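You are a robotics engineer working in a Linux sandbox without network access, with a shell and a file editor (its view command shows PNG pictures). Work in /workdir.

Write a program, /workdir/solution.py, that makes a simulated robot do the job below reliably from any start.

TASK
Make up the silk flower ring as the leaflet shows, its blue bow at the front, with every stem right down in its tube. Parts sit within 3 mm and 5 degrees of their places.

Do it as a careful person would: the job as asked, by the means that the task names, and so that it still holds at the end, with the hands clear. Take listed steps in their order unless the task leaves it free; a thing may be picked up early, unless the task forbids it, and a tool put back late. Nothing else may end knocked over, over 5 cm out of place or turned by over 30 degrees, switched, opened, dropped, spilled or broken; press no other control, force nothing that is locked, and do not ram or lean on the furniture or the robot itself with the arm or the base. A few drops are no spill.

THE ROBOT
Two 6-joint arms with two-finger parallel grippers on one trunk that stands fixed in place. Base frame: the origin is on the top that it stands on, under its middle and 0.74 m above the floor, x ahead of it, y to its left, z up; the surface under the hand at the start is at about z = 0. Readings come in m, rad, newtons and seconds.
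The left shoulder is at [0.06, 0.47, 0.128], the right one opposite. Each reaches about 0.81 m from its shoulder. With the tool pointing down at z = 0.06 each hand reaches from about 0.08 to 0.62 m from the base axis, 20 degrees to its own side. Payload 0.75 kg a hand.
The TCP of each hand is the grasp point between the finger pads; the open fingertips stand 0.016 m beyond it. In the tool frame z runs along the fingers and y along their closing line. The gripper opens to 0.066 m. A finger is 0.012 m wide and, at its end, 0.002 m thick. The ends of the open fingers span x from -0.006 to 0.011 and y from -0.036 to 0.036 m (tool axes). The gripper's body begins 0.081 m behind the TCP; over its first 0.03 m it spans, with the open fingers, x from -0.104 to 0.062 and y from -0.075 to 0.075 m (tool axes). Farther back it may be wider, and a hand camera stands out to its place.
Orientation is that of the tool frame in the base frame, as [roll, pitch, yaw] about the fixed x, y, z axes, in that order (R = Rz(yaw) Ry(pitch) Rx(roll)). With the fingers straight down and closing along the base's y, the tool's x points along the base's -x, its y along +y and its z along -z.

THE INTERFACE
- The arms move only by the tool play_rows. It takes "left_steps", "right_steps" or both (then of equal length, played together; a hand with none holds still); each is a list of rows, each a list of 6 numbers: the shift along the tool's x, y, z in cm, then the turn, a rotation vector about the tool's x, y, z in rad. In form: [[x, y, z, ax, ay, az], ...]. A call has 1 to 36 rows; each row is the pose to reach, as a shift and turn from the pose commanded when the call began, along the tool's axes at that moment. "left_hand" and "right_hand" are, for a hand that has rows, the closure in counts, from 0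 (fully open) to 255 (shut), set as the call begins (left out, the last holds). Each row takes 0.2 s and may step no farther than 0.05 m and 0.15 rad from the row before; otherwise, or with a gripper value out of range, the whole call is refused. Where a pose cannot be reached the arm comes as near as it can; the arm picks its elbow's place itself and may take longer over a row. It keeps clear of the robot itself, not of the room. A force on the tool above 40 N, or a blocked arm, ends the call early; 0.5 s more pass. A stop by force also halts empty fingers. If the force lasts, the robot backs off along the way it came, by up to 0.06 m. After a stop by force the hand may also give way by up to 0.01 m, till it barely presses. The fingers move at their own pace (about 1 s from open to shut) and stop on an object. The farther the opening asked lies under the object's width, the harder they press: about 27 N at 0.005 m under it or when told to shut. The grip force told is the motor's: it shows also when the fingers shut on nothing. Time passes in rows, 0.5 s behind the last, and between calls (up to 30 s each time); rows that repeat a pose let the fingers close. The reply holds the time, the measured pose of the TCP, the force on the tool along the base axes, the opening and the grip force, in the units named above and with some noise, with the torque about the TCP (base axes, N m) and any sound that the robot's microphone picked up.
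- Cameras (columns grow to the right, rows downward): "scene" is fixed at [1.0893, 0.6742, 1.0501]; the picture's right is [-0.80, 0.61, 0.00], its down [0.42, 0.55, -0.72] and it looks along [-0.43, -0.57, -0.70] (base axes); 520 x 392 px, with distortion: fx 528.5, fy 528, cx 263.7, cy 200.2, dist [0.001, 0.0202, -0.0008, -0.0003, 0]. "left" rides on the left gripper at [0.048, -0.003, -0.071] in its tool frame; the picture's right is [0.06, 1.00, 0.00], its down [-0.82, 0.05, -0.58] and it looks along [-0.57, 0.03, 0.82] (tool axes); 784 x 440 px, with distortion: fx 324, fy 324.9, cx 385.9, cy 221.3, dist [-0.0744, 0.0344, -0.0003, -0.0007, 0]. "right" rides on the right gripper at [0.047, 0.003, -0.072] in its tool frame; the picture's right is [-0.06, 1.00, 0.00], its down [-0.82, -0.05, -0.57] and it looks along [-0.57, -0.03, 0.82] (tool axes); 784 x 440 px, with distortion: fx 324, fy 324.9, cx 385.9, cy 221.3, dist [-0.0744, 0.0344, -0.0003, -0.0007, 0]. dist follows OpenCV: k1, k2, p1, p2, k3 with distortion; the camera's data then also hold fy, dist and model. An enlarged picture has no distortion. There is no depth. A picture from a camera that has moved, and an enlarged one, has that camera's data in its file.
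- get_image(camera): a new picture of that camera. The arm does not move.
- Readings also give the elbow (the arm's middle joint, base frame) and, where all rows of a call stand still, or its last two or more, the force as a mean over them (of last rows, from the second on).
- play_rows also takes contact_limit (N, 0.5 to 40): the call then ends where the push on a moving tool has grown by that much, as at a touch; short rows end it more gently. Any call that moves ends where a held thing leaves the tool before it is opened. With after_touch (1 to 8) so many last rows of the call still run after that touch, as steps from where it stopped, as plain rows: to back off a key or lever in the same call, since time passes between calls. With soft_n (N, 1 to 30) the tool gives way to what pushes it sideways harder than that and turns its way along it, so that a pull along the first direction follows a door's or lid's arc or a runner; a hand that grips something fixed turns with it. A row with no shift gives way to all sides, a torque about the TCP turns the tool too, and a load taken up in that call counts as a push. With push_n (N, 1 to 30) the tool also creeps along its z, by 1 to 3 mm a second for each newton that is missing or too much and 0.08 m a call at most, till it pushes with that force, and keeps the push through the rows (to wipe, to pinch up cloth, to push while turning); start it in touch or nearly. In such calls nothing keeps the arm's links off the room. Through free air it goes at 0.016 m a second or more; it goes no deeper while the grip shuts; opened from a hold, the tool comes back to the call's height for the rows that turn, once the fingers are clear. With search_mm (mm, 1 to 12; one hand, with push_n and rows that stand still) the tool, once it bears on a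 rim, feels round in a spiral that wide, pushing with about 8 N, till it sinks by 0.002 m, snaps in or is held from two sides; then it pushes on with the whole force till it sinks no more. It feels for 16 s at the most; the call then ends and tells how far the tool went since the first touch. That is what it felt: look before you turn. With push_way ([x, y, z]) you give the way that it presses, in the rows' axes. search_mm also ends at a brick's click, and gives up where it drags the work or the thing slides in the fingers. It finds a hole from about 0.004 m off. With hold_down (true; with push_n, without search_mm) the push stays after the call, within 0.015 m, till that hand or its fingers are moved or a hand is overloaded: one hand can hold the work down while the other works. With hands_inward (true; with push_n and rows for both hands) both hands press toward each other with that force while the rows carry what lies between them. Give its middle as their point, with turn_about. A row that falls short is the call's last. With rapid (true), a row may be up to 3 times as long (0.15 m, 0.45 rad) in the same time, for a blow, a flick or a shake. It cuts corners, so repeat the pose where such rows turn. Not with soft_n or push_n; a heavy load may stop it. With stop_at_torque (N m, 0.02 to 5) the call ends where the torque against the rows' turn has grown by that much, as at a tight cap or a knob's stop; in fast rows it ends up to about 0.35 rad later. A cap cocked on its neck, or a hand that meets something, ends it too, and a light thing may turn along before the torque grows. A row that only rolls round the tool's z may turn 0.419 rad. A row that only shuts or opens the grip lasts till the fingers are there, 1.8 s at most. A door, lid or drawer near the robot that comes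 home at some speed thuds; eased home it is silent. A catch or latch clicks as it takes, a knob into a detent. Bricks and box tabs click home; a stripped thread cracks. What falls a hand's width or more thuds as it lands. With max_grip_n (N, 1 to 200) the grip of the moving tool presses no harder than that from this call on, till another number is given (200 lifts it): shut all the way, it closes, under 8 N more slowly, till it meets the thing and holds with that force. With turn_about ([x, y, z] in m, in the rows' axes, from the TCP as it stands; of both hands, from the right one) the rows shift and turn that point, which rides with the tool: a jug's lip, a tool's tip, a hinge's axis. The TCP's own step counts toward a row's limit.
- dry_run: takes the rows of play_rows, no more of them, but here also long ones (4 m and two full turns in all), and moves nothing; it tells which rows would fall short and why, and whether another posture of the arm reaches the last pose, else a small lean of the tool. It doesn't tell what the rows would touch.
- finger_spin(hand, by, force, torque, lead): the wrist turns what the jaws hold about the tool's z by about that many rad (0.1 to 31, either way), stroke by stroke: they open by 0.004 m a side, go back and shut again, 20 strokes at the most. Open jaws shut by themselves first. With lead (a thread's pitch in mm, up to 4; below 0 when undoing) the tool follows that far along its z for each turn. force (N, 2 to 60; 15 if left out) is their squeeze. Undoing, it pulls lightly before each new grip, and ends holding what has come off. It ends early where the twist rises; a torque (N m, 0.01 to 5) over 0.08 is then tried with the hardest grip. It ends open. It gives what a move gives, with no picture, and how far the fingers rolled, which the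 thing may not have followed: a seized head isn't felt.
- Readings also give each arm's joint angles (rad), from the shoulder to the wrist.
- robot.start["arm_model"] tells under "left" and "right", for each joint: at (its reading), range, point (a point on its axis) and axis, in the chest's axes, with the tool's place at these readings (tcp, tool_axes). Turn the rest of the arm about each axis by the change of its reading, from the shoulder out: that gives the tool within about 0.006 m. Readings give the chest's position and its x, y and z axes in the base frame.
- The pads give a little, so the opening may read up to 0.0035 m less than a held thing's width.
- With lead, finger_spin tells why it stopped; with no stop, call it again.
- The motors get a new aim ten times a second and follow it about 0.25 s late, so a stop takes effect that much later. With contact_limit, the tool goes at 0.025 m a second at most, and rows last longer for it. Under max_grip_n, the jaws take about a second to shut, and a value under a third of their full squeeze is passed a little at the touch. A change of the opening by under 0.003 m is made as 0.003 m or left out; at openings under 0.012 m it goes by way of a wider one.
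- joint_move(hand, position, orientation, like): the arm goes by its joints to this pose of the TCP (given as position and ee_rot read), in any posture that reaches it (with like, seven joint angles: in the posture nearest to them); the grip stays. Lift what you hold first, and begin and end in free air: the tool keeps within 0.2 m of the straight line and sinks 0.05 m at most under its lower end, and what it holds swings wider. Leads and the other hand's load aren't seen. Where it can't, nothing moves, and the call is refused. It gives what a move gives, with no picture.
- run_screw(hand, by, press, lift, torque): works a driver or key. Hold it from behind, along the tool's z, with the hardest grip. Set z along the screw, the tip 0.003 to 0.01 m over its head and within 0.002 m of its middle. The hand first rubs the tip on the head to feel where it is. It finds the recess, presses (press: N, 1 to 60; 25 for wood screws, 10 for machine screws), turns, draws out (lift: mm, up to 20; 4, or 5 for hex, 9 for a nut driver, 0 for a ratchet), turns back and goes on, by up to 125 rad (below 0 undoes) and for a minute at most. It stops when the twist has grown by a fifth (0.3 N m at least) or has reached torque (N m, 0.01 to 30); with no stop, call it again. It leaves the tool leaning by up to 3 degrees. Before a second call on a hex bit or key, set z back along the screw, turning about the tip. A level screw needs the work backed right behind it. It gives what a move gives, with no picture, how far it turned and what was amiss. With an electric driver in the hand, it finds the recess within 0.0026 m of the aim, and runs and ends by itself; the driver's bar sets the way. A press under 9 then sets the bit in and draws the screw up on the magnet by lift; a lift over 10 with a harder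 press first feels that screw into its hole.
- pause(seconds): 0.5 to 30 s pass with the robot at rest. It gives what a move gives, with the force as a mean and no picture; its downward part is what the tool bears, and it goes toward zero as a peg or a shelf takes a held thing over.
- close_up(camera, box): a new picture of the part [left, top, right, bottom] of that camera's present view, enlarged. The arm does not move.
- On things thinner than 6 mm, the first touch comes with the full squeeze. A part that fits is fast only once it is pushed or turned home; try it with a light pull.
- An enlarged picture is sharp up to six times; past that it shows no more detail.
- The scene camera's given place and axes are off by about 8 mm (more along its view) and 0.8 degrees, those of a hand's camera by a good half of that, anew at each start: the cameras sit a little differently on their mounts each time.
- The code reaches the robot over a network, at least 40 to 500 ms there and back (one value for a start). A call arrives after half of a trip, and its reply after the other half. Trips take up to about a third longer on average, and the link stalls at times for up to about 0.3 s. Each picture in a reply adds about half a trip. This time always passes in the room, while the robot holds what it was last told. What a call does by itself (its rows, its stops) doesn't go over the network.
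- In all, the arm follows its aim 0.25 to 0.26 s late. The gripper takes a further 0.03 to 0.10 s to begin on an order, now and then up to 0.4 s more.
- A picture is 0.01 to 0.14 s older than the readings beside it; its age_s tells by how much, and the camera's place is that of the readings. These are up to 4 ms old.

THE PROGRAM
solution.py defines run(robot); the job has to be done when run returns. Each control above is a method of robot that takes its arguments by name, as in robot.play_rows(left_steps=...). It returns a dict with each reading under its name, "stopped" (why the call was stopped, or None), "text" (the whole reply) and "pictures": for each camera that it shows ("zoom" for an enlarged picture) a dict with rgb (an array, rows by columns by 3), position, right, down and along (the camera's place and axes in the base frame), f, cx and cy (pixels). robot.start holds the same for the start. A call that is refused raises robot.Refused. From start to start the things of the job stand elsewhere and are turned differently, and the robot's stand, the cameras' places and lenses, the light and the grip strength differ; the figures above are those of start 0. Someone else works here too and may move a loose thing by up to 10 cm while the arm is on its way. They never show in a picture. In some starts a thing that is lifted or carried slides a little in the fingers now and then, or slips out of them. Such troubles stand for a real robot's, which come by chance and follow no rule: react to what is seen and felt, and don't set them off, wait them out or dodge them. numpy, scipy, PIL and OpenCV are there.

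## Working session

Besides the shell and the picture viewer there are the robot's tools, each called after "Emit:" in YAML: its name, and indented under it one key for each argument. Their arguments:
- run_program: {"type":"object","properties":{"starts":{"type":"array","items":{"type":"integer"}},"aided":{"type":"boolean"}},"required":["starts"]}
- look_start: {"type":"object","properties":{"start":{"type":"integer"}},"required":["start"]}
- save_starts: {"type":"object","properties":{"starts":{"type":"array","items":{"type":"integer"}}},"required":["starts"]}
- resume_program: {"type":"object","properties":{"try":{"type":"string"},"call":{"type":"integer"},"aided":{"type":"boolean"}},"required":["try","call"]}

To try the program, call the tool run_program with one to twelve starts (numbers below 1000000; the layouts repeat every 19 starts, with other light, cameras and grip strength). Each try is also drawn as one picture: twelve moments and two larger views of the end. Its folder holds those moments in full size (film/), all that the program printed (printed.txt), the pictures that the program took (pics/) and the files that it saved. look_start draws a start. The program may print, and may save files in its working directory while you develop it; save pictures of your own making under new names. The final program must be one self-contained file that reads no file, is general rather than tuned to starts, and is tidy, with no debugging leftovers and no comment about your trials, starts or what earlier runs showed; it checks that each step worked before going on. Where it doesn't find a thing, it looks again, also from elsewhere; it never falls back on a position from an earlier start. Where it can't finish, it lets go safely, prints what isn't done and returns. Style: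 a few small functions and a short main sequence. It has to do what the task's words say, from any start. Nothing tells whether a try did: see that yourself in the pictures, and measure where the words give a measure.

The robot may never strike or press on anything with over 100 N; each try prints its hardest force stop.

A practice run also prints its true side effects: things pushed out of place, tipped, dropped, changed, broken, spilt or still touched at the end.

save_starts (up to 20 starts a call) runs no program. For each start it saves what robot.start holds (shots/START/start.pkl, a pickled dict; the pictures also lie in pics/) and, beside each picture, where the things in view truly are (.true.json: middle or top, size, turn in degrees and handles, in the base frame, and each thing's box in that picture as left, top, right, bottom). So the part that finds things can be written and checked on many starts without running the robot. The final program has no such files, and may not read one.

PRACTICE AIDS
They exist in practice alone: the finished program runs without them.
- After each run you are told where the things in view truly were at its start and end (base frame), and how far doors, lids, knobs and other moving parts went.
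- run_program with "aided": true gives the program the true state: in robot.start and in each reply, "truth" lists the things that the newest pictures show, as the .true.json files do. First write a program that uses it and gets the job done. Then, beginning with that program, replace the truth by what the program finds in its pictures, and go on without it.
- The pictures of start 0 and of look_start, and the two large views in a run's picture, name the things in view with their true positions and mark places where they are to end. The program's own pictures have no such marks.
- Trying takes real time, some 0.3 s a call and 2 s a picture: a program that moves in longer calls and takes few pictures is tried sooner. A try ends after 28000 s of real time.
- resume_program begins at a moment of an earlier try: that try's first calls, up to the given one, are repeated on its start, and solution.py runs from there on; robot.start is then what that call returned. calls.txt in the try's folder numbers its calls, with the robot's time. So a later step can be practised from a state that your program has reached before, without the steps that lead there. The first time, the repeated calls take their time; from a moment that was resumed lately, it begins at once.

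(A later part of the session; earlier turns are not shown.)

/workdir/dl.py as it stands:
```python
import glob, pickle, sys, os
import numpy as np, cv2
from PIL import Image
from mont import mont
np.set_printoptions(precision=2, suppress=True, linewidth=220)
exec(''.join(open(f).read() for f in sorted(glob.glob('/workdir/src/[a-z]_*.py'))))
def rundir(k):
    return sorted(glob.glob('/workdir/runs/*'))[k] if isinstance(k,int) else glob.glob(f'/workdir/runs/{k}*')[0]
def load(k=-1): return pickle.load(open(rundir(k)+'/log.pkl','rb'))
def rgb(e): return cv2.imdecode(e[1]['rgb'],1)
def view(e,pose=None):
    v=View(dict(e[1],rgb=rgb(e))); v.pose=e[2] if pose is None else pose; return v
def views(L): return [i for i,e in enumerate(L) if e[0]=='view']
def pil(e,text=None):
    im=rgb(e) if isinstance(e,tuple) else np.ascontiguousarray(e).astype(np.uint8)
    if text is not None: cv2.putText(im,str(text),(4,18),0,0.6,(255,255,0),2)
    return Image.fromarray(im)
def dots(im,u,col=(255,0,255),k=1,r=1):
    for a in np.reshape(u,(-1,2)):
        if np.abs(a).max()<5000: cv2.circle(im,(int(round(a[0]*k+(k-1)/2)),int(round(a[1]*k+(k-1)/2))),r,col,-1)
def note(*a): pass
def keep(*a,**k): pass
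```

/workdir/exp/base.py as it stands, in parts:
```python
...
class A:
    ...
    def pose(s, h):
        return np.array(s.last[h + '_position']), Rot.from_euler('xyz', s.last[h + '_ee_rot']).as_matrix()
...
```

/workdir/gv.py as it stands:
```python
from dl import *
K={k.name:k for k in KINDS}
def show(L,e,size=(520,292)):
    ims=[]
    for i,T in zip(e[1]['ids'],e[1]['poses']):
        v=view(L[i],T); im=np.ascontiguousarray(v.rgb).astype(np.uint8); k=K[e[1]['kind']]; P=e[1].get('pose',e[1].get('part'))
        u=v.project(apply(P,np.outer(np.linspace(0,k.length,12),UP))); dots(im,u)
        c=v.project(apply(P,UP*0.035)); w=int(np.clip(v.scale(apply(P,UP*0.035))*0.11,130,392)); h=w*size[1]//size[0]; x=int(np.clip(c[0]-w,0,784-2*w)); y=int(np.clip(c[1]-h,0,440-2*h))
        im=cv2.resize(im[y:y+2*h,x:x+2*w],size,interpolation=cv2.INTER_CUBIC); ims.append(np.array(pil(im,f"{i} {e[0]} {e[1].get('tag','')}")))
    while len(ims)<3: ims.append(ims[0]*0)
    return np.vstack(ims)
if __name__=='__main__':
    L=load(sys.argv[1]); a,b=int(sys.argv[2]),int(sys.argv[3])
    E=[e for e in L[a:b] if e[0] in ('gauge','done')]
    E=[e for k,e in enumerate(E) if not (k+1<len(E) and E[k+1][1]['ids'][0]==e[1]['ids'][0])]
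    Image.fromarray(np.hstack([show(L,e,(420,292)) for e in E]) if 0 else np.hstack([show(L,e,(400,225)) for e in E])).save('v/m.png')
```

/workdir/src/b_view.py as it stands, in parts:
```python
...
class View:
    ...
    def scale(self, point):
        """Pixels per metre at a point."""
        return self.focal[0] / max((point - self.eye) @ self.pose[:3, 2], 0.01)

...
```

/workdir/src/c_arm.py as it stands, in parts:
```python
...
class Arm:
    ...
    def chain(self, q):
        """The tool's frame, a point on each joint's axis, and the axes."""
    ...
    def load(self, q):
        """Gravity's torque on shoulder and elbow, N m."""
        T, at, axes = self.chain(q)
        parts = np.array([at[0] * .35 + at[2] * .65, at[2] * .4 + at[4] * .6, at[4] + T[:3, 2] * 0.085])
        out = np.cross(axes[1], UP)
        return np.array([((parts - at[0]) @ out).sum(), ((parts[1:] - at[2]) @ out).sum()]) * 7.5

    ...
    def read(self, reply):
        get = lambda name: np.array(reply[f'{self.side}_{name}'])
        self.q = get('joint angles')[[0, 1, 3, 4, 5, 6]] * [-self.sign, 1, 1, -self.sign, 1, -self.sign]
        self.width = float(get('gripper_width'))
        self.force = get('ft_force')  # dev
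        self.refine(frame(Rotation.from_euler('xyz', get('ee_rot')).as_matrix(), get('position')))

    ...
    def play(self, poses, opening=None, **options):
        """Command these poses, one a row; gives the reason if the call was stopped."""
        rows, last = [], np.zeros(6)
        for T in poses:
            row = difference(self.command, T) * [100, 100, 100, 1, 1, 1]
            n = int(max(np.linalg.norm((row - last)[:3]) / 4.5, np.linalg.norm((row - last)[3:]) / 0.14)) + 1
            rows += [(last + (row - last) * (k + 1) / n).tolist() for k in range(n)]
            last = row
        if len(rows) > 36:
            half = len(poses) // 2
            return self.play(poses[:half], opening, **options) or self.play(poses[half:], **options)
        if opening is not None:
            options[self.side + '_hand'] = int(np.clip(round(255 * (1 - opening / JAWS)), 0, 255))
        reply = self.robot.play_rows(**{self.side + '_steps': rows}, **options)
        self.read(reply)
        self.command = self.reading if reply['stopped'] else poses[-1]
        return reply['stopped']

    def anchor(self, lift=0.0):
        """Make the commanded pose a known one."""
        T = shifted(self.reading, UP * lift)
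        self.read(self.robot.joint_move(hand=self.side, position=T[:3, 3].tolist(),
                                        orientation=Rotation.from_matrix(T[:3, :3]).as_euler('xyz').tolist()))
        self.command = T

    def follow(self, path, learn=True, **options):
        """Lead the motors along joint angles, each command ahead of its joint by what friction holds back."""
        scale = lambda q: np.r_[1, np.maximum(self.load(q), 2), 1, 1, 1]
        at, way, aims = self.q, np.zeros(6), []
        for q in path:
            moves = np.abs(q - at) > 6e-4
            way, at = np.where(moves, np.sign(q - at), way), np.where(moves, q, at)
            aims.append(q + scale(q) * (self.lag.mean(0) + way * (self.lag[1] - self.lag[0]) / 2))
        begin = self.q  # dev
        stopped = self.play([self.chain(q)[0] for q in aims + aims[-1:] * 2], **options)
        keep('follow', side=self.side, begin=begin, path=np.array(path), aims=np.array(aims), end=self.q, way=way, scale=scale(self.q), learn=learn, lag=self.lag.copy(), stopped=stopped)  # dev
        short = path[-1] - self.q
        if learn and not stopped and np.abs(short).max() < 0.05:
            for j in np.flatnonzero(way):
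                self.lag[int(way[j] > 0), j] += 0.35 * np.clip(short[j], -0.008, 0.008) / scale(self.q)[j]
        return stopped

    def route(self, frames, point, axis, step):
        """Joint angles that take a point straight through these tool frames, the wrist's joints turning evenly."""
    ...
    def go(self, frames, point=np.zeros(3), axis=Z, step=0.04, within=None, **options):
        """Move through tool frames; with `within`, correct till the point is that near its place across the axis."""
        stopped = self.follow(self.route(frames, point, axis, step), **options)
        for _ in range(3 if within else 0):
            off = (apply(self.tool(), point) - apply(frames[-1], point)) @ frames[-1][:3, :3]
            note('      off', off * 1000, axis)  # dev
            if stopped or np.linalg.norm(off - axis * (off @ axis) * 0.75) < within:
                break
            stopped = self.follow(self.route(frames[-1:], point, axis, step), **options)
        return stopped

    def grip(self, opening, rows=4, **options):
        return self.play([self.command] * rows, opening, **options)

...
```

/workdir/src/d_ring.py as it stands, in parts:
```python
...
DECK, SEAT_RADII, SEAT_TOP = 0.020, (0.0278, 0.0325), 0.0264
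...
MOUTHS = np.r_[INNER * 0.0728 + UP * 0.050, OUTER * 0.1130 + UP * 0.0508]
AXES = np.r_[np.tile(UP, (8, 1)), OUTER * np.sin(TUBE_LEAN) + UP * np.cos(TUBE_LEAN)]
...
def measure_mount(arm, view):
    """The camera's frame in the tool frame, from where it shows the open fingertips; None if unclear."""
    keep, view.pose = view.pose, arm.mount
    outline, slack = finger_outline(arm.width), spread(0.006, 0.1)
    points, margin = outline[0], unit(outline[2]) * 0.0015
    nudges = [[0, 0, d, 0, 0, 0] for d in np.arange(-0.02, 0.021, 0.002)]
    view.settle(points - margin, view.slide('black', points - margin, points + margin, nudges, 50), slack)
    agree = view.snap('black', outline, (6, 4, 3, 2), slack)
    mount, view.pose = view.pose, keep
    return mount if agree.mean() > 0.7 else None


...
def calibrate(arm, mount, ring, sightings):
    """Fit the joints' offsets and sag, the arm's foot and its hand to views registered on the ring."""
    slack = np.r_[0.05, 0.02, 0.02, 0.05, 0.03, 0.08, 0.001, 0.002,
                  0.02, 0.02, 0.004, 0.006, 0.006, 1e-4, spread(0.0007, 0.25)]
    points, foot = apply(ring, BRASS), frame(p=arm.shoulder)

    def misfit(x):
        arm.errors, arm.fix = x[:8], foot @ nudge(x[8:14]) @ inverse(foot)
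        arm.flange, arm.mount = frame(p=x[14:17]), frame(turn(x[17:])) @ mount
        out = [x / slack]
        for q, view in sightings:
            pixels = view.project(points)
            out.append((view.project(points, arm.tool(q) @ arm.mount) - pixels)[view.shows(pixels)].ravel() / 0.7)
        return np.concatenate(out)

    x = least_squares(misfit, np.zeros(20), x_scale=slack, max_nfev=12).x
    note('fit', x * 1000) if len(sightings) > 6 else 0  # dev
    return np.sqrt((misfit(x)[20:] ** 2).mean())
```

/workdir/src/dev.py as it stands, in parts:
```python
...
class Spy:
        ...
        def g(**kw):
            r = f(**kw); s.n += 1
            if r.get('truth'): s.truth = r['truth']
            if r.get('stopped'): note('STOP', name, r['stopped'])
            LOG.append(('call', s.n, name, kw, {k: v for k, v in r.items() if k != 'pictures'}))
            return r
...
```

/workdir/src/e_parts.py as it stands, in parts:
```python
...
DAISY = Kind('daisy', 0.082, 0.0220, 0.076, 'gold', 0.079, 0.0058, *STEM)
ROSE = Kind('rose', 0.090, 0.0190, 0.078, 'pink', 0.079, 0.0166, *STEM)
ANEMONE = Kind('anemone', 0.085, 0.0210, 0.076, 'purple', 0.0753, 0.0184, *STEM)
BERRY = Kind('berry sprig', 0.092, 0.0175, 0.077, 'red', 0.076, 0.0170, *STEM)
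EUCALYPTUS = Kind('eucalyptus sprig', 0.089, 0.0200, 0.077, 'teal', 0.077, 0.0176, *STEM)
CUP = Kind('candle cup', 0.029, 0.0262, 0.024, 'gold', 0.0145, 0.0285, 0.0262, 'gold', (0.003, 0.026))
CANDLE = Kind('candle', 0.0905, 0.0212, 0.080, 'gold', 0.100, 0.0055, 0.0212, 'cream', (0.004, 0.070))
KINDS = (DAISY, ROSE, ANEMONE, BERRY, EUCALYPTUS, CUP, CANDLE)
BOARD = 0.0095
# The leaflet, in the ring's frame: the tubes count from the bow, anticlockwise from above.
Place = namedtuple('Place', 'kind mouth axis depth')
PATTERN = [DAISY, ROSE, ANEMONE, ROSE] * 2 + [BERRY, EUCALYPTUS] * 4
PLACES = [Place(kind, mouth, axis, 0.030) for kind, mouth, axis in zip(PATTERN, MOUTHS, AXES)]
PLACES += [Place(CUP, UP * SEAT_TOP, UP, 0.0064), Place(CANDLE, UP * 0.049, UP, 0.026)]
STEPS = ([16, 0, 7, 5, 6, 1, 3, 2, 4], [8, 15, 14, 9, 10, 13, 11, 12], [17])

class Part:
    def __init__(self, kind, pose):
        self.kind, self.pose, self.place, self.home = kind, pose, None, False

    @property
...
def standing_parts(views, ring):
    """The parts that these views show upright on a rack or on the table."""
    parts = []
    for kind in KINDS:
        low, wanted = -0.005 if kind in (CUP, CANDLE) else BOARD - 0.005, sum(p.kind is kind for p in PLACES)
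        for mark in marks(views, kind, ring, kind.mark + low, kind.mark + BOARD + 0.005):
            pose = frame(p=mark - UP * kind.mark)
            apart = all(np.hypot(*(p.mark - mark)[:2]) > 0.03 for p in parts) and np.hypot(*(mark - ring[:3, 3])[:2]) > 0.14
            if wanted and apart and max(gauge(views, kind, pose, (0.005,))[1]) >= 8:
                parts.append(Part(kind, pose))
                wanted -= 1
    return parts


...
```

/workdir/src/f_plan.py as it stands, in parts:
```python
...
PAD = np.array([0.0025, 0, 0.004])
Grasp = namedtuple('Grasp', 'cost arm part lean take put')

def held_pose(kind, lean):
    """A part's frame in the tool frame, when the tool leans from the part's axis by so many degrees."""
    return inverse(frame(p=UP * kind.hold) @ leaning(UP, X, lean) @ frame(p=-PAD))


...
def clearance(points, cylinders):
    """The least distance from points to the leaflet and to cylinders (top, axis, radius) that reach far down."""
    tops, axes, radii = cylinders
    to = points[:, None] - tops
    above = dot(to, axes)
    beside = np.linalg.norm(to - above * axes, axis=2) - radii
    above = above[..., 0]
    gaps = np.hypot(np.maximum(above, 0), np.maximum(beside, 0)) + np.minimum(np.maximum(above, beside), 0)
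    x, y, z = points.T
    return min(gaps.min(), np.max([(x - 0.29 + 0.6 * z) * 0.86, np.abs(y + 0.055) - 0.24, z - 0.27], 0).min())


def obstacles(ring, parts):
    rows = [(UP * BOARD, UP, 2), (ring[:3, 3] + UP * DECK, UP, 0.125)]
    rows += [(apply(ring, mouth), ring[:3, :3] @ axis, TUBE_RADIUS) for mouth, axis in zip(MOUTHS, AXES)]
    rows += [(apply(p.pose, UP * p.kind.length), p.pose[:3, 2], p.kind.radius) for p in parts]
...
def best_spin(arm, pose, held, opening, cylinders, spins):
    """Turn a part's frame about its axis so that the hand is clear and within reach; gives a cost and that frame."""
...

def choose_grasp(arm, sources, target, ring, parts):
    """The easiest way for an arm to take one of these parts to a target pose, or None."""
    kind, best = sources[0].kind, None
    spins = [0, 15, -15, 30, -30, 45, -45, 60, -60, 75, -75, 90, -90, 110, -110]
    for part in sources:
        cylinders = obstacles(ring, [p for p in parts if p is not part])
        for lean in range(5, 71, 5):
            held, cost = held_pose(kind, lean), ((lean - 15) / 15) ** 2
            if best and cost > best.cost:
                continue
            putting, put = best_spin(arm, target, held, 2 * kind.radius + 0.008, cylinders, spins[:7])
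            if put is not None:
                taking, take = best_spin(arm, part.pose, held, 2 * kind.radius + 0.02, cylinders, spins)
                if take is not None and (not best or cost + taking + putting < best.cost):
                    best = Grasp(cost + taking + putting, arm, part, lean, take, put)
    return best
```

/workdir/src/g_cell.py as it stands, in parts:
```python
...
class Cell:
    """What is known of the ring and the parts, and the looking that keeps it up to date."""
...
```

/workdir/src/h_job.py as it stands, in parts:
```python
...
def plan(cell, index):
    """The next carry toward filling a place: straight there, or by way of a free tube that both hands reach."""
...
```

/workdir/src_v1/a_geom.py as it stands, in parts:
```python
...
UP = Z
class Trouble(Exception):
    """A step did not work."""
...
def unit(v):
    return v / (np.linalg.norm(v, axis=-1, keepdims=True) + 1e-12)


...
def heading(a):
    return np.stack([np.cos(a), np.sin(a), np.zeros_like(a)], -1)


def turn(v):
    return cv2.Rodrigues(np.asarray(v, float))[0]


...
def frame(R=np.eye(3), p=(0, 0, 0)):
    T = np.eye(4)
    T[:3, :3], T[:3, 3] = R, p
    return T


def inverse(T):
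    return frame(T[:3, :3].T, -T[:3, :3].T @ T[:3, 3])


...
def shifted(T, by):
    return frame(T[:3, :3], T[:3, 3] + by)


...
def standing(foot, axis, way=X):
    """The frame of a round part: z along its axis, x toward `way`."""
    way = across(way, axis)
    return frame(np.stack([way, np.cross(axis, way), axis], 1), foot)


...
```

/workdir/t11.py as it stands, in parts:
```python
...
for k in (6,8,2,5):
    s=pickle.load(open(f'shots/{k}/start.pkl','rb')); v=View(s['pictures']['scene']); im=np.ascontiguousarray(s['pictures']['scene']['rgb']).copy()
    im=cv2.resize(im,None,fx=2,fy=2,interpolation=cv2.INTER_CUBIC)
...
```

```bash
cd /workdir; for r in 013_start1 013_start11 013_start6; do echo $r; grep -m1 -B14 RETRY runs/$r/notes.txt | grep -v " off " | cut -c1-150; done; grep "JOB 10" runs/01[23]*/notes.txt | cut -c1-130
```

```text
013_start1
[758]       reg 182 [0.26 0.43 0.39] [-2.96 -1.31  2.29]
[760]    gauge high [24, 25] [  6.68  -1.55   0.18 -18.49 -65.47  -0.  ] 38.5 [-13.5  -6.7  -5.4]
[762]    hover [  0.36  -0.14   0.9   -5.19 -28.56 -27.35]
[765]       reg 5 [ 0.71 -0.1   0.06] [ 1.35  1.27 -0.2 ]
[769]       reg 179 [0.2 0.8 1.1] [-1.85 -1.55  1.95]
[771]    gauge low [24, 25] [-0.55  0.01  0.   -0.19  5.98  0.  ] 38.5 [1.1 0.5 0.8]
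[775]    near [-0.06 -0.18  4.94 -3.08 -0.44 -9.07]
[777]    mid [ -0.25   2.63  27.65  -5.97 -16.23   4.04]
[780]       reg 12 [ 0.95  0.16 -0.14] [-2.55  0.27  3.52]
[784]       reg 177 [0.15 0.42 1.17] [-1.35 -1.34  2.09]
[786]    gauge mid [24, 25] [ 0.22 -0.02  0.   -0.98 -2.01 -0.  ] 38.5 [ 9.   5.3 -0.2]
[786]    in [ -0.7    2.3   27.74  -7.02 -16.59   4.14] True
[788] RETRY
013_start11
[124]    gauge high [14, 23] [ -0.44   0.06  -2.58 -15.8   21.66  -0.  ] 53.1 [-7.8 -6.6 -2.7]
[126]    hover [-0.41 -1.01 -1.7  -1.53  5.18  5.4 ]
[129]       reg 97 [ 0.24  0.84 -0.21] [-4.07 -0.1   0.18]
[133]       reg 181 [-0.31  0.65  1.08] [-1.31  1.25 -0.17]
[135]    gauge low [19, 22] [ 0.14  0.2   0.25 15.52 -3.04  0.  ] 53.1 [ 0.4 -0.4  1.4]
[137]    near [-0.65  0.22  3.42  0.47  3.43 -4.95]
[139]    mid [ 0.07  0.44  0.44  0.01  1.82 -2.79]
[142]       reg 87 [-0.09  0.93 -0.18] [-5.1   0.73  0.1 ]
[146]       reg 167 [-0.11  0.72  1.11] [-1.45  0.27 -0.64]
[148]    gauge mid [16, 8] [-0.48  0.25  0.64 34.68 17.61  0.  ] 53.1 [-1.3 -0.5  2.2]
[151]       reg 209 [0.09 0.01 0.05] [ 0.31 -0.21 -0.05]
[153]    gauge mid [17, 7, 7] [ 0.1   0.06  0.46 21.76 -4.7  -0.  ] 53.1 [-1.3 -0.5  2.2]
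[153]    in [-0.53  0.09  0.59 -0.68  2.86 -2.65] False
[155] RETRY
013_start6
[1036]       reg 99 [-1.01  0.2   0.3 ] [-3.1   2.11 -0.63]
[1040]       reg 179 [-0.47 -0.06  0.36] [-0.62 -1.48  1.67]
[1042]    gauge low [10, 25] [ 0.31 -0.4   0.   -3.06  0.61  0.  ] 38.2 [-0.3 -0.4  2.8]
[1045]       reg 183 [ 0.09 -0.09 -0.03] [ 0.38 -0.72 -0.43]
[1047]    gauge low [10, 25, 22] [ 0.27 -0.38  0.   -0.27 -4.65 -0.  ] 38.2 [-0.3 -0.4  2.8]
[1049]    near [-0.57 -0.39  5.08 -0.62 -0.92  1.29]
[1051]    mid [-1.26 -0.17 16.8  -3.22  4.59  0.65]
[1054]       reg 76 [-0.63  0.07 -1.12] [ 0.33 -1.17 -2.6 ]
[1058]       reg 174 [-0.55 -0.2   0.37] [-1.54 -1.78  1.85]
[1060]    gauge mid [10, 20] [ -0.44  -0.14   0.02 -10.25  21.41   0.  ] 38.2 [-0.4  0.7  2.3]
[1063]       reg 185 [ 0.01  0.09 -0.23] [ 0.38 -0.32 -0.8 ]
[1065]    gauge mid [10, 20, 8] [-0.29 -0.09  0.   -5.73  9.54  0.  ] 38.2 [-0.4  0.7  2.3]
[1065]    in [-0.35  0.01 17.14 -2.08  2.63  0.54] False
[1067] RETRY
runs/012_start0/notes.txt:[960] JOB 10 10 berry sprig left 10 0.24 [375.84 228.69   9.86]
runs/012_start10/notes.txt:[944] JOB 10 10 berry sprig left 10 0.2 [350.24 224.26   9.38]
runs/012_start9/notes.txt:[941] JOB 10 10 berry sprig left 10 0.25 [360.95 247.38   9.72]
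runs/013_start1/notes.txt:[971] JOB 10 10 berry sprig left 10 0.21 [353.24 277.93  11.16]
runs/013_start11/notes.txt:[986] JOB 10 10 berry sprig left 10 0.2 [332.79 252.4    9.18]
runs/013_start12/notes.txt:[1305] JOB 10 10 berry sprig left 10 0.53 [387.74  14.99  22.98]
runs/013_start2/notes.txt:[960] JOB 10 10 berry sprig left 10 0.21 [333.53 201.46  11.14]
runs/013_start3/notes.txt:[958] JOB 10 10 berry sprig left 5 0.54 [353.69 234.06   9.5 ]
runs/013_start4/notes.txt:[1255] JOB 10 10 berry sprig left 10 0.7 [375.77  23.01  22.98]
runs/013_start5/notes.txt:[1231] JOB 10 10 berry sprig left 5 0.74 [409.98  -9.06  22.98]
runs/013_start6/notes.txt:[940] JOB 10 10 berry sprig left 10 0.15 [360.64 253.62  12.7 ]
runs/013_start7/notes.txt:[949] JOB 10 10 berry sprig left 5 0.49 [329.19 242.44   7.72]
runs/013_start8/notes.txt:[932] JOB 10 10 berry sprig left 5 0.59 [362.91 246.66  10.91]
```

```bash
cd /workdir; python3 - <<'E'
import glob,re,numpy as np
idle=[];own=[];scene=[];seen=[];app=[]
for d in sorted(glob.glob('runs/013_*')):
    job='';k=0
    for l in open(d+'/notes.txt'):
        m=re.match(r'\[(\d+)\]\s+(.*)',l)
        if not m: continue
        i,t=m.groups()
        if t.startswith('JOB'): job=t.split()[1]; k=0
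        if t.startswith('reg'):
            b=re.findall(r'\[([^\]]*)\]',t); r=(int(t.split()[1]),np.linalg.norm(np.array(b[0].split(),float)),d[-2:],i,job)
            (own,idle,scene)[k].append(r); k+=1
        elif t.startswith('gauge'):
            if k==3: k=0
        else: k=0
        if t.startswith('gauge') and k==2: pend=1
        if t.startswith('seen') and job in('16','17'): print(d[-2:],job,re.sub(r'\s+',' ',t))
        if t.startswith('approach [') : app.append(np.array(re.findall(r'\[([^\]]*)\]',t)[0].split(),float))
idle=[r for r in idle if r[2] not in('t6','t8')]
print(sorted(idle)[:25]); print(sorted(idle,key=lambda r:-r[1])[:8]); print(np.percentile([r[0] for r in idle],[1,5,50]))
app=np.array(app); print(app.mean(0),app.std(0),np.abs(app).max(0))
E
```

```text
t1 16 seen [-1.06 -1.55 -0.95] None [21, 22] [ 1.11 0.26 1.05 25.41 -11.64 0. ]
t1 17 seen [ 0.11 -0.52 0.65] None [21, 9] [ 2.09 -0.5 0.02 -2.21 -22.59 -0. ]
11 16 seen [-1.78 -1.33 -1.11] None [18, 19] [ 1. 0.52 0.05 -14.63 24.56 0. ]
11 17 seen [ 0.72 -0.4 1.19] None [20, 8] [ 1.13 0.27 0. 0.32 1.07 -0. ]
12 16 seen [-2.16 -1.68 -1.62] None [15, 20] [ 0.16 -0.07 -0.05 -22.45 32.78 0. ]
12 17 seen [ 0.02 -0.48 0.58] None [21, 8] [ 1.78 -0.27 0. -0.86 -3.36 -0. ]
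t2 16 seen [-1.34 -1.71 -1.08] None [21, 20] [ 0.27 0.17 0.94 12.09 -9.14 0. ]
t2 17 seen [ 0.68 -0.6 1.21] None [24, 9] [ 2.05 0.19 0. 1.48 -4.72 0. ]
t3 16 seen [-1.19 -1.73 -1.03] None [23, 20] [ 0.55 0.04 1.34 33.09 -25.63 0. ]
t3 17 seen [ 0.69 -0.64 1.3 ] None [22, 10] [ 2.75 -0.28 0.01 2.56 -19.06 0. ]
t4 16 seen None None [15, 17] [ 1.01 0.03 0.5 -12.86 -10.21 0. ]
t4 17 seen [ 0.44 -0.86 1.34] None [22, 8] [ 1.77 0.09 0. 1.21 -3.78 0. ]
t5 16 seen [-0.19 1.12 0.76] None [18, 19] [ 0.76 0.36 0.96 15.49 -28.66 -0. ]
t5 17 seen [ 0.47 -0.28 0.73] None [20, 8] [ 1.14 0.47 0. 2.42 4.05 -0. ]
t6 16 seen [-0.96 -1.76 -0.76] None [21, 22] [ 0.8 -0.38 1.2 15.21 -39.68 0. ]
t6 17 seen None None [7, 12] [ 1.55 4.39 0.19 27.27 -63.09 0. ]
t7 16 seen [-1.98 -1.82 -1.54] None [10, 20] [-0.21 0.53 0.54 -7.22 -2.71 0. ]
t7 17 seen [ 0.23 -0.25 0.48] None [22, 9] [ 1.38 -0.5 0. 1.09 -6.71 0. ]
t8 16 seen [-0.92 -1.24 -0.58] None [21, 23] [0.97 0.48 0.68 7.91 6.79 0. ]
t8 17 seen [ 1.1 7.89 -5.31] None [23, 7] [ 5.51 8.87 0.45 87.65 -60.46 0. ]
[(93, np.float64(1.3091600360536522), 't1', '1355', '17'), (94, np.float64(1.2389108119634764), 't1', '1341', '17'), (97, np.float64(1.127563745426395), 't1', '1328', '17'), (106, np.float64(1.278632081562167), '12', '1699', '17'), (109, np.float64(1.1091438139393828), '12', '1685', '17'), (110, np.float64(1.1833849753989611), '11', '1377', '17'), (111, np.float64(1.4926821496889418), 't5', '1682', '17'), (112, np.float64(1.3809417076763235), 't3', '1349', '17'), (112, np.float64(1.5437940277122464), 't5', '1696', '17'), (113, np.float64(1.4683323874382121), 't5', '1665', '17'), (116, np.float64(0.724844810976805), '11', '1363', '17'), (117, np.float64(1.1156164215356459), '12', '1668', '17'), (117, np.float64(1.5378231367748374), 't3', '1363',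 '17'), (120, np.float64(1.322800060477773), 't2', '1391', '17'), (120, np.float64(1.4869431730903504), 't2', '1377', '17'), (122, np.float64(1.4623611045155707), 't3', '1334', '17'), (122, np.float64(2.8691636412027806), '12', '1619', '12'), (124, np.float64(0.9268225288586807), '11', '1350', '17'), (127, np.float64(1.0772650555921695), 't7', '1329', '17'), (128, np.float64(1.2816395749195637), 't2', '1358', '17'), (128, np.float64(1.3407460609675494), 't4', '974', '15'), (128, np.float64(1.4259382875847046), 't4', '985', '15'), (129, np.float64(0.8119729059519166), 't1', '1317', '17'), (129, np.float64(0.8358229477586745), 't4', '1651', '12'), (129, np.float64(1.8481883020947838), 't4', '1004', '15')]
[(151, np.float64(3.707964401123614), 't1', '1165', '13'), (155, np.float64(3.5582861042923457), 't1', '1151', '13'), (154, np.float64(3.1643956769026214), 't1', '1138', '13'), (194, np.float64(3.152871706872958), 't1', '230', '0'), (160, np.float64(3.0967886592404077), '12', '1425', '13'), (175, np.float64(3.049622927510875), 't1', '837', '15'), (195, np.float64(2.9977825137924863), 't1', '197', '0'), (136, np.float64(2.994277876216568), '12', '1606', '12')]
[111.7 135.  181. ]
[-0.66581633  0.02933673 -0.37117347] [0.91775894 0.94180627 0.91972442] [4.18 5.8  4.62]
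```

```bash
cd /workdir; for r in 6 8; do awk -F'[][]' '$2>=1190' runs/013_start$r/notes.txt | grep -E "reg|JOB" | cut -c1-60 | sed 's/  */ /g' | head -24 | tr '\n' '|'; echo; done
```

```text
[1220] JOB 12 12 berry sprig right 15 0.81 [ 458.78 -266.63 |[1238] reg 101 [ 5.5 6.08 -2.1 ] [ -5.84 25.33 -16.|[1242] reg 152 [ 5.03 5.45 -0.55] [ -2.43 16.92 -20.|[1247] reg 172 [ 5.17 7.18 -0.3 ] [ 2.23 -18.61 -22.|[1254] reg 109 [ 5.49 5.94 -0.13] [ -6.6 21.74 -20.|[1258] reg 152 [ 5.8 4.13 -1.63] [ -0.8 12.97 -18.|[1263] reg 166 [ 4.75 6.7 -0.42] [ 2.12 -18.05 -23.|[1278] reg 86 [ 5.66 5.78 -0.46] [ -7.83 21.44 -18.2|[1282] reg 99 [ 6.12 2.36 -2.48] [ -3.01 3.73 -18.0|[1287] reg 159 [ 4.68 6.31 -0.44] [ 1.93 -17.7 -23.|[1297] reg 128 [ 5.85 6.28 -1.11] [ -9.03 23.85 -15.|[1301] reg 77 [ 5.86 1.72 -1.61] [-6.14 -0.32 -6.61]|[1303] JOB 17 17 candle left 30 2.04 [369.04 181.97 8.15]|[1321] reg 4 [ 0.53 -0.26 0.46] [ 1.96 0.09 -1.84]|[1325] reg 162 [5.88 2.65 0.32] [ 2.42 25.33 -7.22]|[1332] reg 16 [-4.81 5.06 4.39] [-1.03 -2.62 -1.11]|[1336] reg 136 [6.1 2.7 0.67] [ 0.48 25.24 -7.86]|[1351] reg 45 [6.76 1.72 0.15] [ -2.88 16.86 -17.06]|[1355] reg 128 [5.9 2.71 0.89] [ 1.13 25.03 -8.43]|[1366] reg 2 [ 0.41 1.68 -1.49] [-4.75 -4.07 -1.73]|[1370] reg 178 [6. 2.66 0.5 ] [ 1.98 25.82 -11.86]|[1377] reg 22 [ 3. 2.05 -0.31] [ 0.84 6.78 -13.6|[1381] reg 148 [6.04 2.66 0.92] [ 0.65 24.82 -12.56]|[1396] reg 41 [6.8 1.75 0.25] [ -0.71 15.85 -16.69]|
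[1190] reg 144 [ 0.9 -0.45 2.62] [2.26 2.03 0.44]|[1192] JOB 13 13 eucalyptus sprig right 10 0.49 [365.77 3.|[1246] JOB 11 11 eucalyptus sprig right 10 0.66 [365.77 3.|[1306] JOB 12 12 berry sprig right 15 0.43 [ 481.23 -287.56 |[1326] reg 42 [4.48 3.5 0.03] [ -6.12 49.54 -33.3 ]|[1330] reg 31 [1.43 1.8 1.63] [ 7.09 -7.18 -15.24]|[1337] reg 40 [2.6 0.14 1.97] [ 0.38 28.73 -10.52]|[1341] reg 22 [0.15 1.44 0.97] [ 2.12 -3.77 -11.03]|[1356] reg 29 [ 4.7 2.04 -1.4 ] [ -0.54 5.67 -12.2|[1360] reg 18 [2.65 0.15 1.34] [ 3.88 -11.5 -3.11]|[1370] reg 38 [2.65 0.32 2.45] [ 3.31 35.9 -15.2 ]|[1374] reg 18 [0.58 0.86 1.75] [ 2.85 -3.73 -4.13]|[1376] JOB 17 17 candle left 25 0.44 [397.98 188.16 8.62]|[1394] reg 10 [-2.01 2.49 5.08] [-0.64 5.69 -9.08]|[1398] reg 48 [ 6.03 3.19 -0.16] [11.77 18.47 -4.14]|[1405] reg 12 [ 3.8 2.06 -4.01] [ -4.22 -4.86 -11.2|[1409] reg 45 [ 5.79 3.97 -0.64] [ 6.57 4.89 -2.51]|[1424] reg 19 [ 4.66 0.71 -4.94] [-1.5 0.53 -6.48]|[1428] reg 39 [ 4.51 3.3 -0.29] [11.81 -0.78 6.06]|[1439] reg 11 [1.22 2.93 1.9 ] [-0.22 -4.55 -8.17]|[1443] reg 53 [7.02 2.72 1.35] [ 8.45 22.05 -11.45]|[1450] reg 12 [ 3.22 1.91 -3.58] [ -4.36 -1.45 -14.2|[1454] reg 36 [ 6.49 4.06 -0.4 ] [ 9.87 8.7 -1.12]|[1469] reg 13 [ 1.26 1.76 -3.94] [-5.15 -6.18 5.65]|
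```

```bash
cd /workdir; rm -rf src_v2; cp -r src src_v2; python3 - <<'E'
def sub(f,a,b,n=1):
    s=open(f).read(); assert s.count(a)>=1,(f,a); open(f,'w').write(s.replace(a,b) if n==0 else s.replace(a,b,n))
f='src/c_arm.py'
sub(f,"""        self.q = get('joint angles')[[0, 1, 3, 4, 5, 6]] * [-self.sign, 1, 1, -self.sign, 1, -self.sign]
        self.width = float(get('gripper_width'))
""","""        self.angles, self.width = get('joint angles'), float(get('gripper_width'))
        self.q = self.angles[[0, 1, 3, 4, 5, 6]] * [-self.sign, 1, 1, -self.sign, 1, -self.sign]
""")
sub(f,'''"""Command these poses, one a row; gives the reason if the call was stopped."""''','''"""Command these poses, one a row."""''')
sub(f,"""            half = len(poses) // 2
            return self.play(poses[:half], opening, **options) or self.play(poses[half:], **options)
""","""            self.play(poses[:len(poses) // 2], opening, **options)
            return self.play(poses[len(poses) // 2:], **options)
""")
sub(f,"""        self.command = self.reading if reply['stopped'] else poses[-1]
        return reply['stopped']

    def anchor(self, lift=0.0):
        \"\"\"Make the commanded pose a known one.\"\"\"
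        T = shifted(self.reading, UP * lift)
        self.read(self.robot.joint_move(hand=self.side, position=T[:3, 3].tolist(),
                                        orientation=Rotation.from_matrix(T[:3, :3]).as_euler('xyz').tolist()))
        self.command = T
""","""        self.command = poses[-1]
        if reply['stopped']:
            self.anchor()
            raise Trouble(reply['stopped'])

    def anchor(self):
        \"\"\"Make the commanded pose a known one, a little above where the hand is.\"\"\"
        self.command = T = shifted(self.reading, UP * 0.02)
        self.read(self.robot.joint_move(hand=self.side, position=T[:3, 3].tolist(), like=self.angles.tolist(),
                                        orientation=Rotation.from_matrix(T[:3, :3]).as_euler('xyz').tolist()))
""")
sub(f,"""        begin = self.q  # dev
        stopped = self.play([self.chain(q)[0] for q in aims + aims[-1:] * 2], **options)
        keep('follow', side=self.side, begin=begin, path=np.array(path), aims=np.array(aims), end=self.q, way=way, scale=scale(self.q), learn=learn, lag=self.lag.copy(), stopped=stopped)  # dev
""","""        self.play([self.chain(q)[0] for q in aims + aims[-1:] * 2], **options)
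""")
sub(f,"if learn and not stopped and np.abs","if learn and np.abs")
sub(f,"/ scale(self.q)[j]\n        return stopped\n","/ scale(self.q)[j]\n")
sub(f,"""        stopped = self.follow(self.route(frames, point, axis, step), **options)
        for""","""        self.follow(self.route(frames, point, axis, step), **options)
        for""")
sub(f,"            note('      off', off * 1000, axis)  # dev\n","")
sub(f,"if stopped or np.linalg.norm(off - axis","if np.linalg.norm(off - axis")
sub(f,"""            stopped = self.follow(self.route(frames[-1:], point, axis, step), **options)
        return stopped
""","""            self.follow(self.route(frames[-1:], point, axis, step), **options)
""")
sub(f,"        return self.play([self.command] * rows, opening, **options)","        self.play([self.command] * rows, opening, **options)")
f='src/d_ring.py'
sub(f,"    keep, view.pose = view.pose, arm.mount","    pose, view.pose = view.pose, arm.mount")
sub(f,"    mount, view.pose = view.pose, keep","    mount, view.pose = view.pose, pose")
sub(f,"""    x = least_squares(misfit, np.zeros(20), x_scale=slack, max_nfev=12).x
    note('fit', x * 1000) if len(sightings) > 6 else 0  # dev
    return np.sqrt((misfit(x)[20:] ** 2).mean())
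""","""    x = least_squares(misfit, np.zeros(20), x_scale=slack, max_nfev=12).x
    note('fit', len(sightings), np.sqrt((misfit(x)[20:] ** 2).mean())) if len(sightings) > 5 else 0  # dev
    misfit(x)
""")
f='src/f_plan.py'
sub(f,'''"""The least distance from points to the leaflet and to cylinders (top, axis, radius) that reach far down."""''','''"""The least distance from points to cylinders (top, axis, radius) that reach far down."""''')
sub(f,"""    gaps = np.hypot(np.maximum(above, 0), np.maximum(beside, 0)) + np.minimum(np.maximum(above, beside), 0)
    x, y, z = points.T
    return min(gaps.min(), np.max([(x - 0.29 + 0.6 * z) * 0.86, np.abs(y + 0.055) - 0.24, z - 0.27], 0).min())


def obstacles(ring, parts):
    rows = [(UP * BOARD, UP, 2), (ring[:3, 3] + UP * DECK, UP, 0.125)]
""","""    return (np.hypot(np.maximum(above, 0), np.maximum(beside, 0)) + np.minimum(np.maximum(above, beside), 0)).min()


def obstacles(ring, parts):
    \"\"\"The racks, the leaning leaflet behind the ring, the ring with its tubes, and the parts.\"\"\"
    rows = [(UP * BOARD, UP, 2), (X * min(ring[0, 3] - 0.15, 0.29), unit(X + UP * 0.6), 2),
            (ring[:3, 3] + UP * DECK, UP, 0.125)]
""")
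s=open(f).read()
s=s[:s.index('def choose_grasp')]+'''def choose_grasp(arms, sources, index, ring, parts):
    """The easiest way to take one of these parts to a place; its cost is infinite if there is none."""
    place, best = PLACES[index], Grasp(np.inf, *[None] * 6)
    spins = [0, 15, -15, 30, -30, 45, -45, 60, -60, 75, -75, 90, -90, 110, -110]
    for arm, part in product(arms, sources):
        kind, cylinders = part.kind, obstacles(ring, [p for p in parts if p is not part])
        for lean in range(10, 71, 5):
            held, cost = held_pose(kind, lean), ((lean - 20) / 15) ** 2 + 6 * (lean < 15 and kind in PICKS)
            if cost < best.cost:
                putting, put = best_spin(arm, ring @ place.seat, held, 2 * kind.radius + 0.008, cylinders, spins[:9])
                if cost + putting < best.cost:
                    taking, take = best_spin(arm, part.pose, held, 2 * kind.radius + 0.02, cylinders, spins)
                    if cost + putting + taking < best.cost:
                        best = Grasp(cost + putting + taking, arm, part, lean, take, inverse(ring) @ put, index)
    return best
'''
s=s.replace("Grasp = namedtuple('Grasp', 'cost arm part lean take put')","# take is the part's frame where it stands; put is its frame in place number index, in the ring's frame.\nGrasp = namedtuple('Grasp', 'cost arm part lean take put index')")
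open(f,'w').write(s)
f='src/e_parts.py'
sub(f,"KINDS = (DAISY, ROSE, ANEMONE, BERRY, EUCALYPTUS, CUP, CANDLE)","PICKS = (DAISY, ROSE, ANEMONE, BERRY, EUCALYPTUS)")
sub(f,"""Place = namedtuple('Place', 'kind mouth axis depth')
PATTERN = [DAISY, ROSE, ANEMONE, ROSE] * 2 + [BERRY, EUCALYPTUS] * 4
PLACES = [Place(kind, mouth, axis, 0.030) for kind, mouth, axis in zip(PATTERN, MOUTHS, AXES)]
PLACES += [Place(CUP, UP * SEAT_TOP, UP, 0.0064), Place(CANDLE, UP * 0.049, UP, 0.026)]
""","""Place = namedtuple('Place', 'kind seat depth')
PATTERN = [DAISY, ROSE, ANEMONE, ROSE] * 2 + [BERRY, EUCALYPTUS] * 4
PLACES = [Place(kind, standing(mouth - axis * 0.03, axis), 0.03) for kind, mouth, axis in zip(PATTERN, MOUTHS, AXES)]
PLACES += [Place(CUP, frame(p=UP * DECK), 0.0064), Place(CANDLE, frame(p=UP * 0.023), 0.026)]
""")
sub(f,"""    def __init__(self, kind, pose):
        self.kind, self.pose, self.place, self.home = kind, pose, None, False
""","""    def __init__(self, kind, pose, place=None):
        self.kind, self.pose, self.place = kind, pose, place
""")
sub(f,"    for kind in KINDS:\n","    for kind in (*PICKS, CUP, CANDLE):\n")
E
sed -i "s/K={k.name:k for k in KINDS}/K={k.name:k for k in (*PICKS,CUP,CANDLE)}/" gv.py
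cat > pl2.py <<'E'
from dl import *
import json,time
class Fake:
    def __init__(s,k): s.start=pickle.load(open(f'shots/{k}/start.pkl','rb'))
NAMES={'ber':BERRY,'ros':ROSE,'euc':EUCALYPTUS,'ane':ANEMONE,'dai':DAISY}
def layout(k):
    d=json.load(open(f'shots/{k}/pics/000_scene.true.json')); d=d['things'] if isinstance(d,dict) and 'things' in d else d
    b=[t for t in d if 'base' in t['name']][0]; yaw=np.radians(b['yaw']-90); ring=frame(turn(UP*yaw),np.r_[b['centre'][:2],0]-heading(yaw)*0.0025)
    parts=[Part(NAMES[t['name'].replace('silk ','')[:3]],frame(p=np.r_[t['centre'][:2],BOARD])) for t in d if t is not b and t['name'].replace('silk ','')[:3] in NAMES]
    P=lambda kind,s:[p.pose[:3,3] for p in parts if p.kind is kind and p.pose[1,3]*s>0]
    ane=P(ANEMONE,-1)[0]; dai=min(P(DAISY,-1),key=lambda p:p[1]); ber=max(P(BERRY,-1),key=lambda p:p[1])
    parts.append(Part(CUP,frame(p=ber+ane-dai)))
    r0,r1=sorted(P(ROSE,1),key=lambda p:p[0]); e=min(P(EUCALYPTUS,1),key=lambda p:p[1])
    parts.append(Part(CANDLE,frame(p=2*e-r1))); parts.append(Part(BERRY,frame(p=r0+e-r1)))
    return ring,parts
if __name__=='__main__':
  for k in map(int,sys.argv[1:]):
    cell=Cell(Fake(0)); cell.ring,cell.parts=layout(k); t0=time.time(); out=[]
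    cell.station=lambda *a:None
    for i in sum(STEPS,[]):
        for _ in range(3):
            try: g=plan(cell,i)
            except Trouble: out.append(f'{i}NONE'); break
            st=watch_stations(cell,g)
            out.append(f'{g.index}{g.arm.side[0].upper()}{g.lean}'+(f'({g.cost:.0f})' if g.cost>6 else '')+(f'[w{st[0][0]:.2f}]' if st and st[0][0]<0.2 else '' if st else '[nowatch]'))
            g.part.pose=cell.ring@g.put; g.part.place=g.index
            if g.index==i: cell.done.add(i); break
    print(k,cell.ring[:2,3],*out,'t',round(time.time()-t0),flush=True)
E
```

```text
(no output)
```

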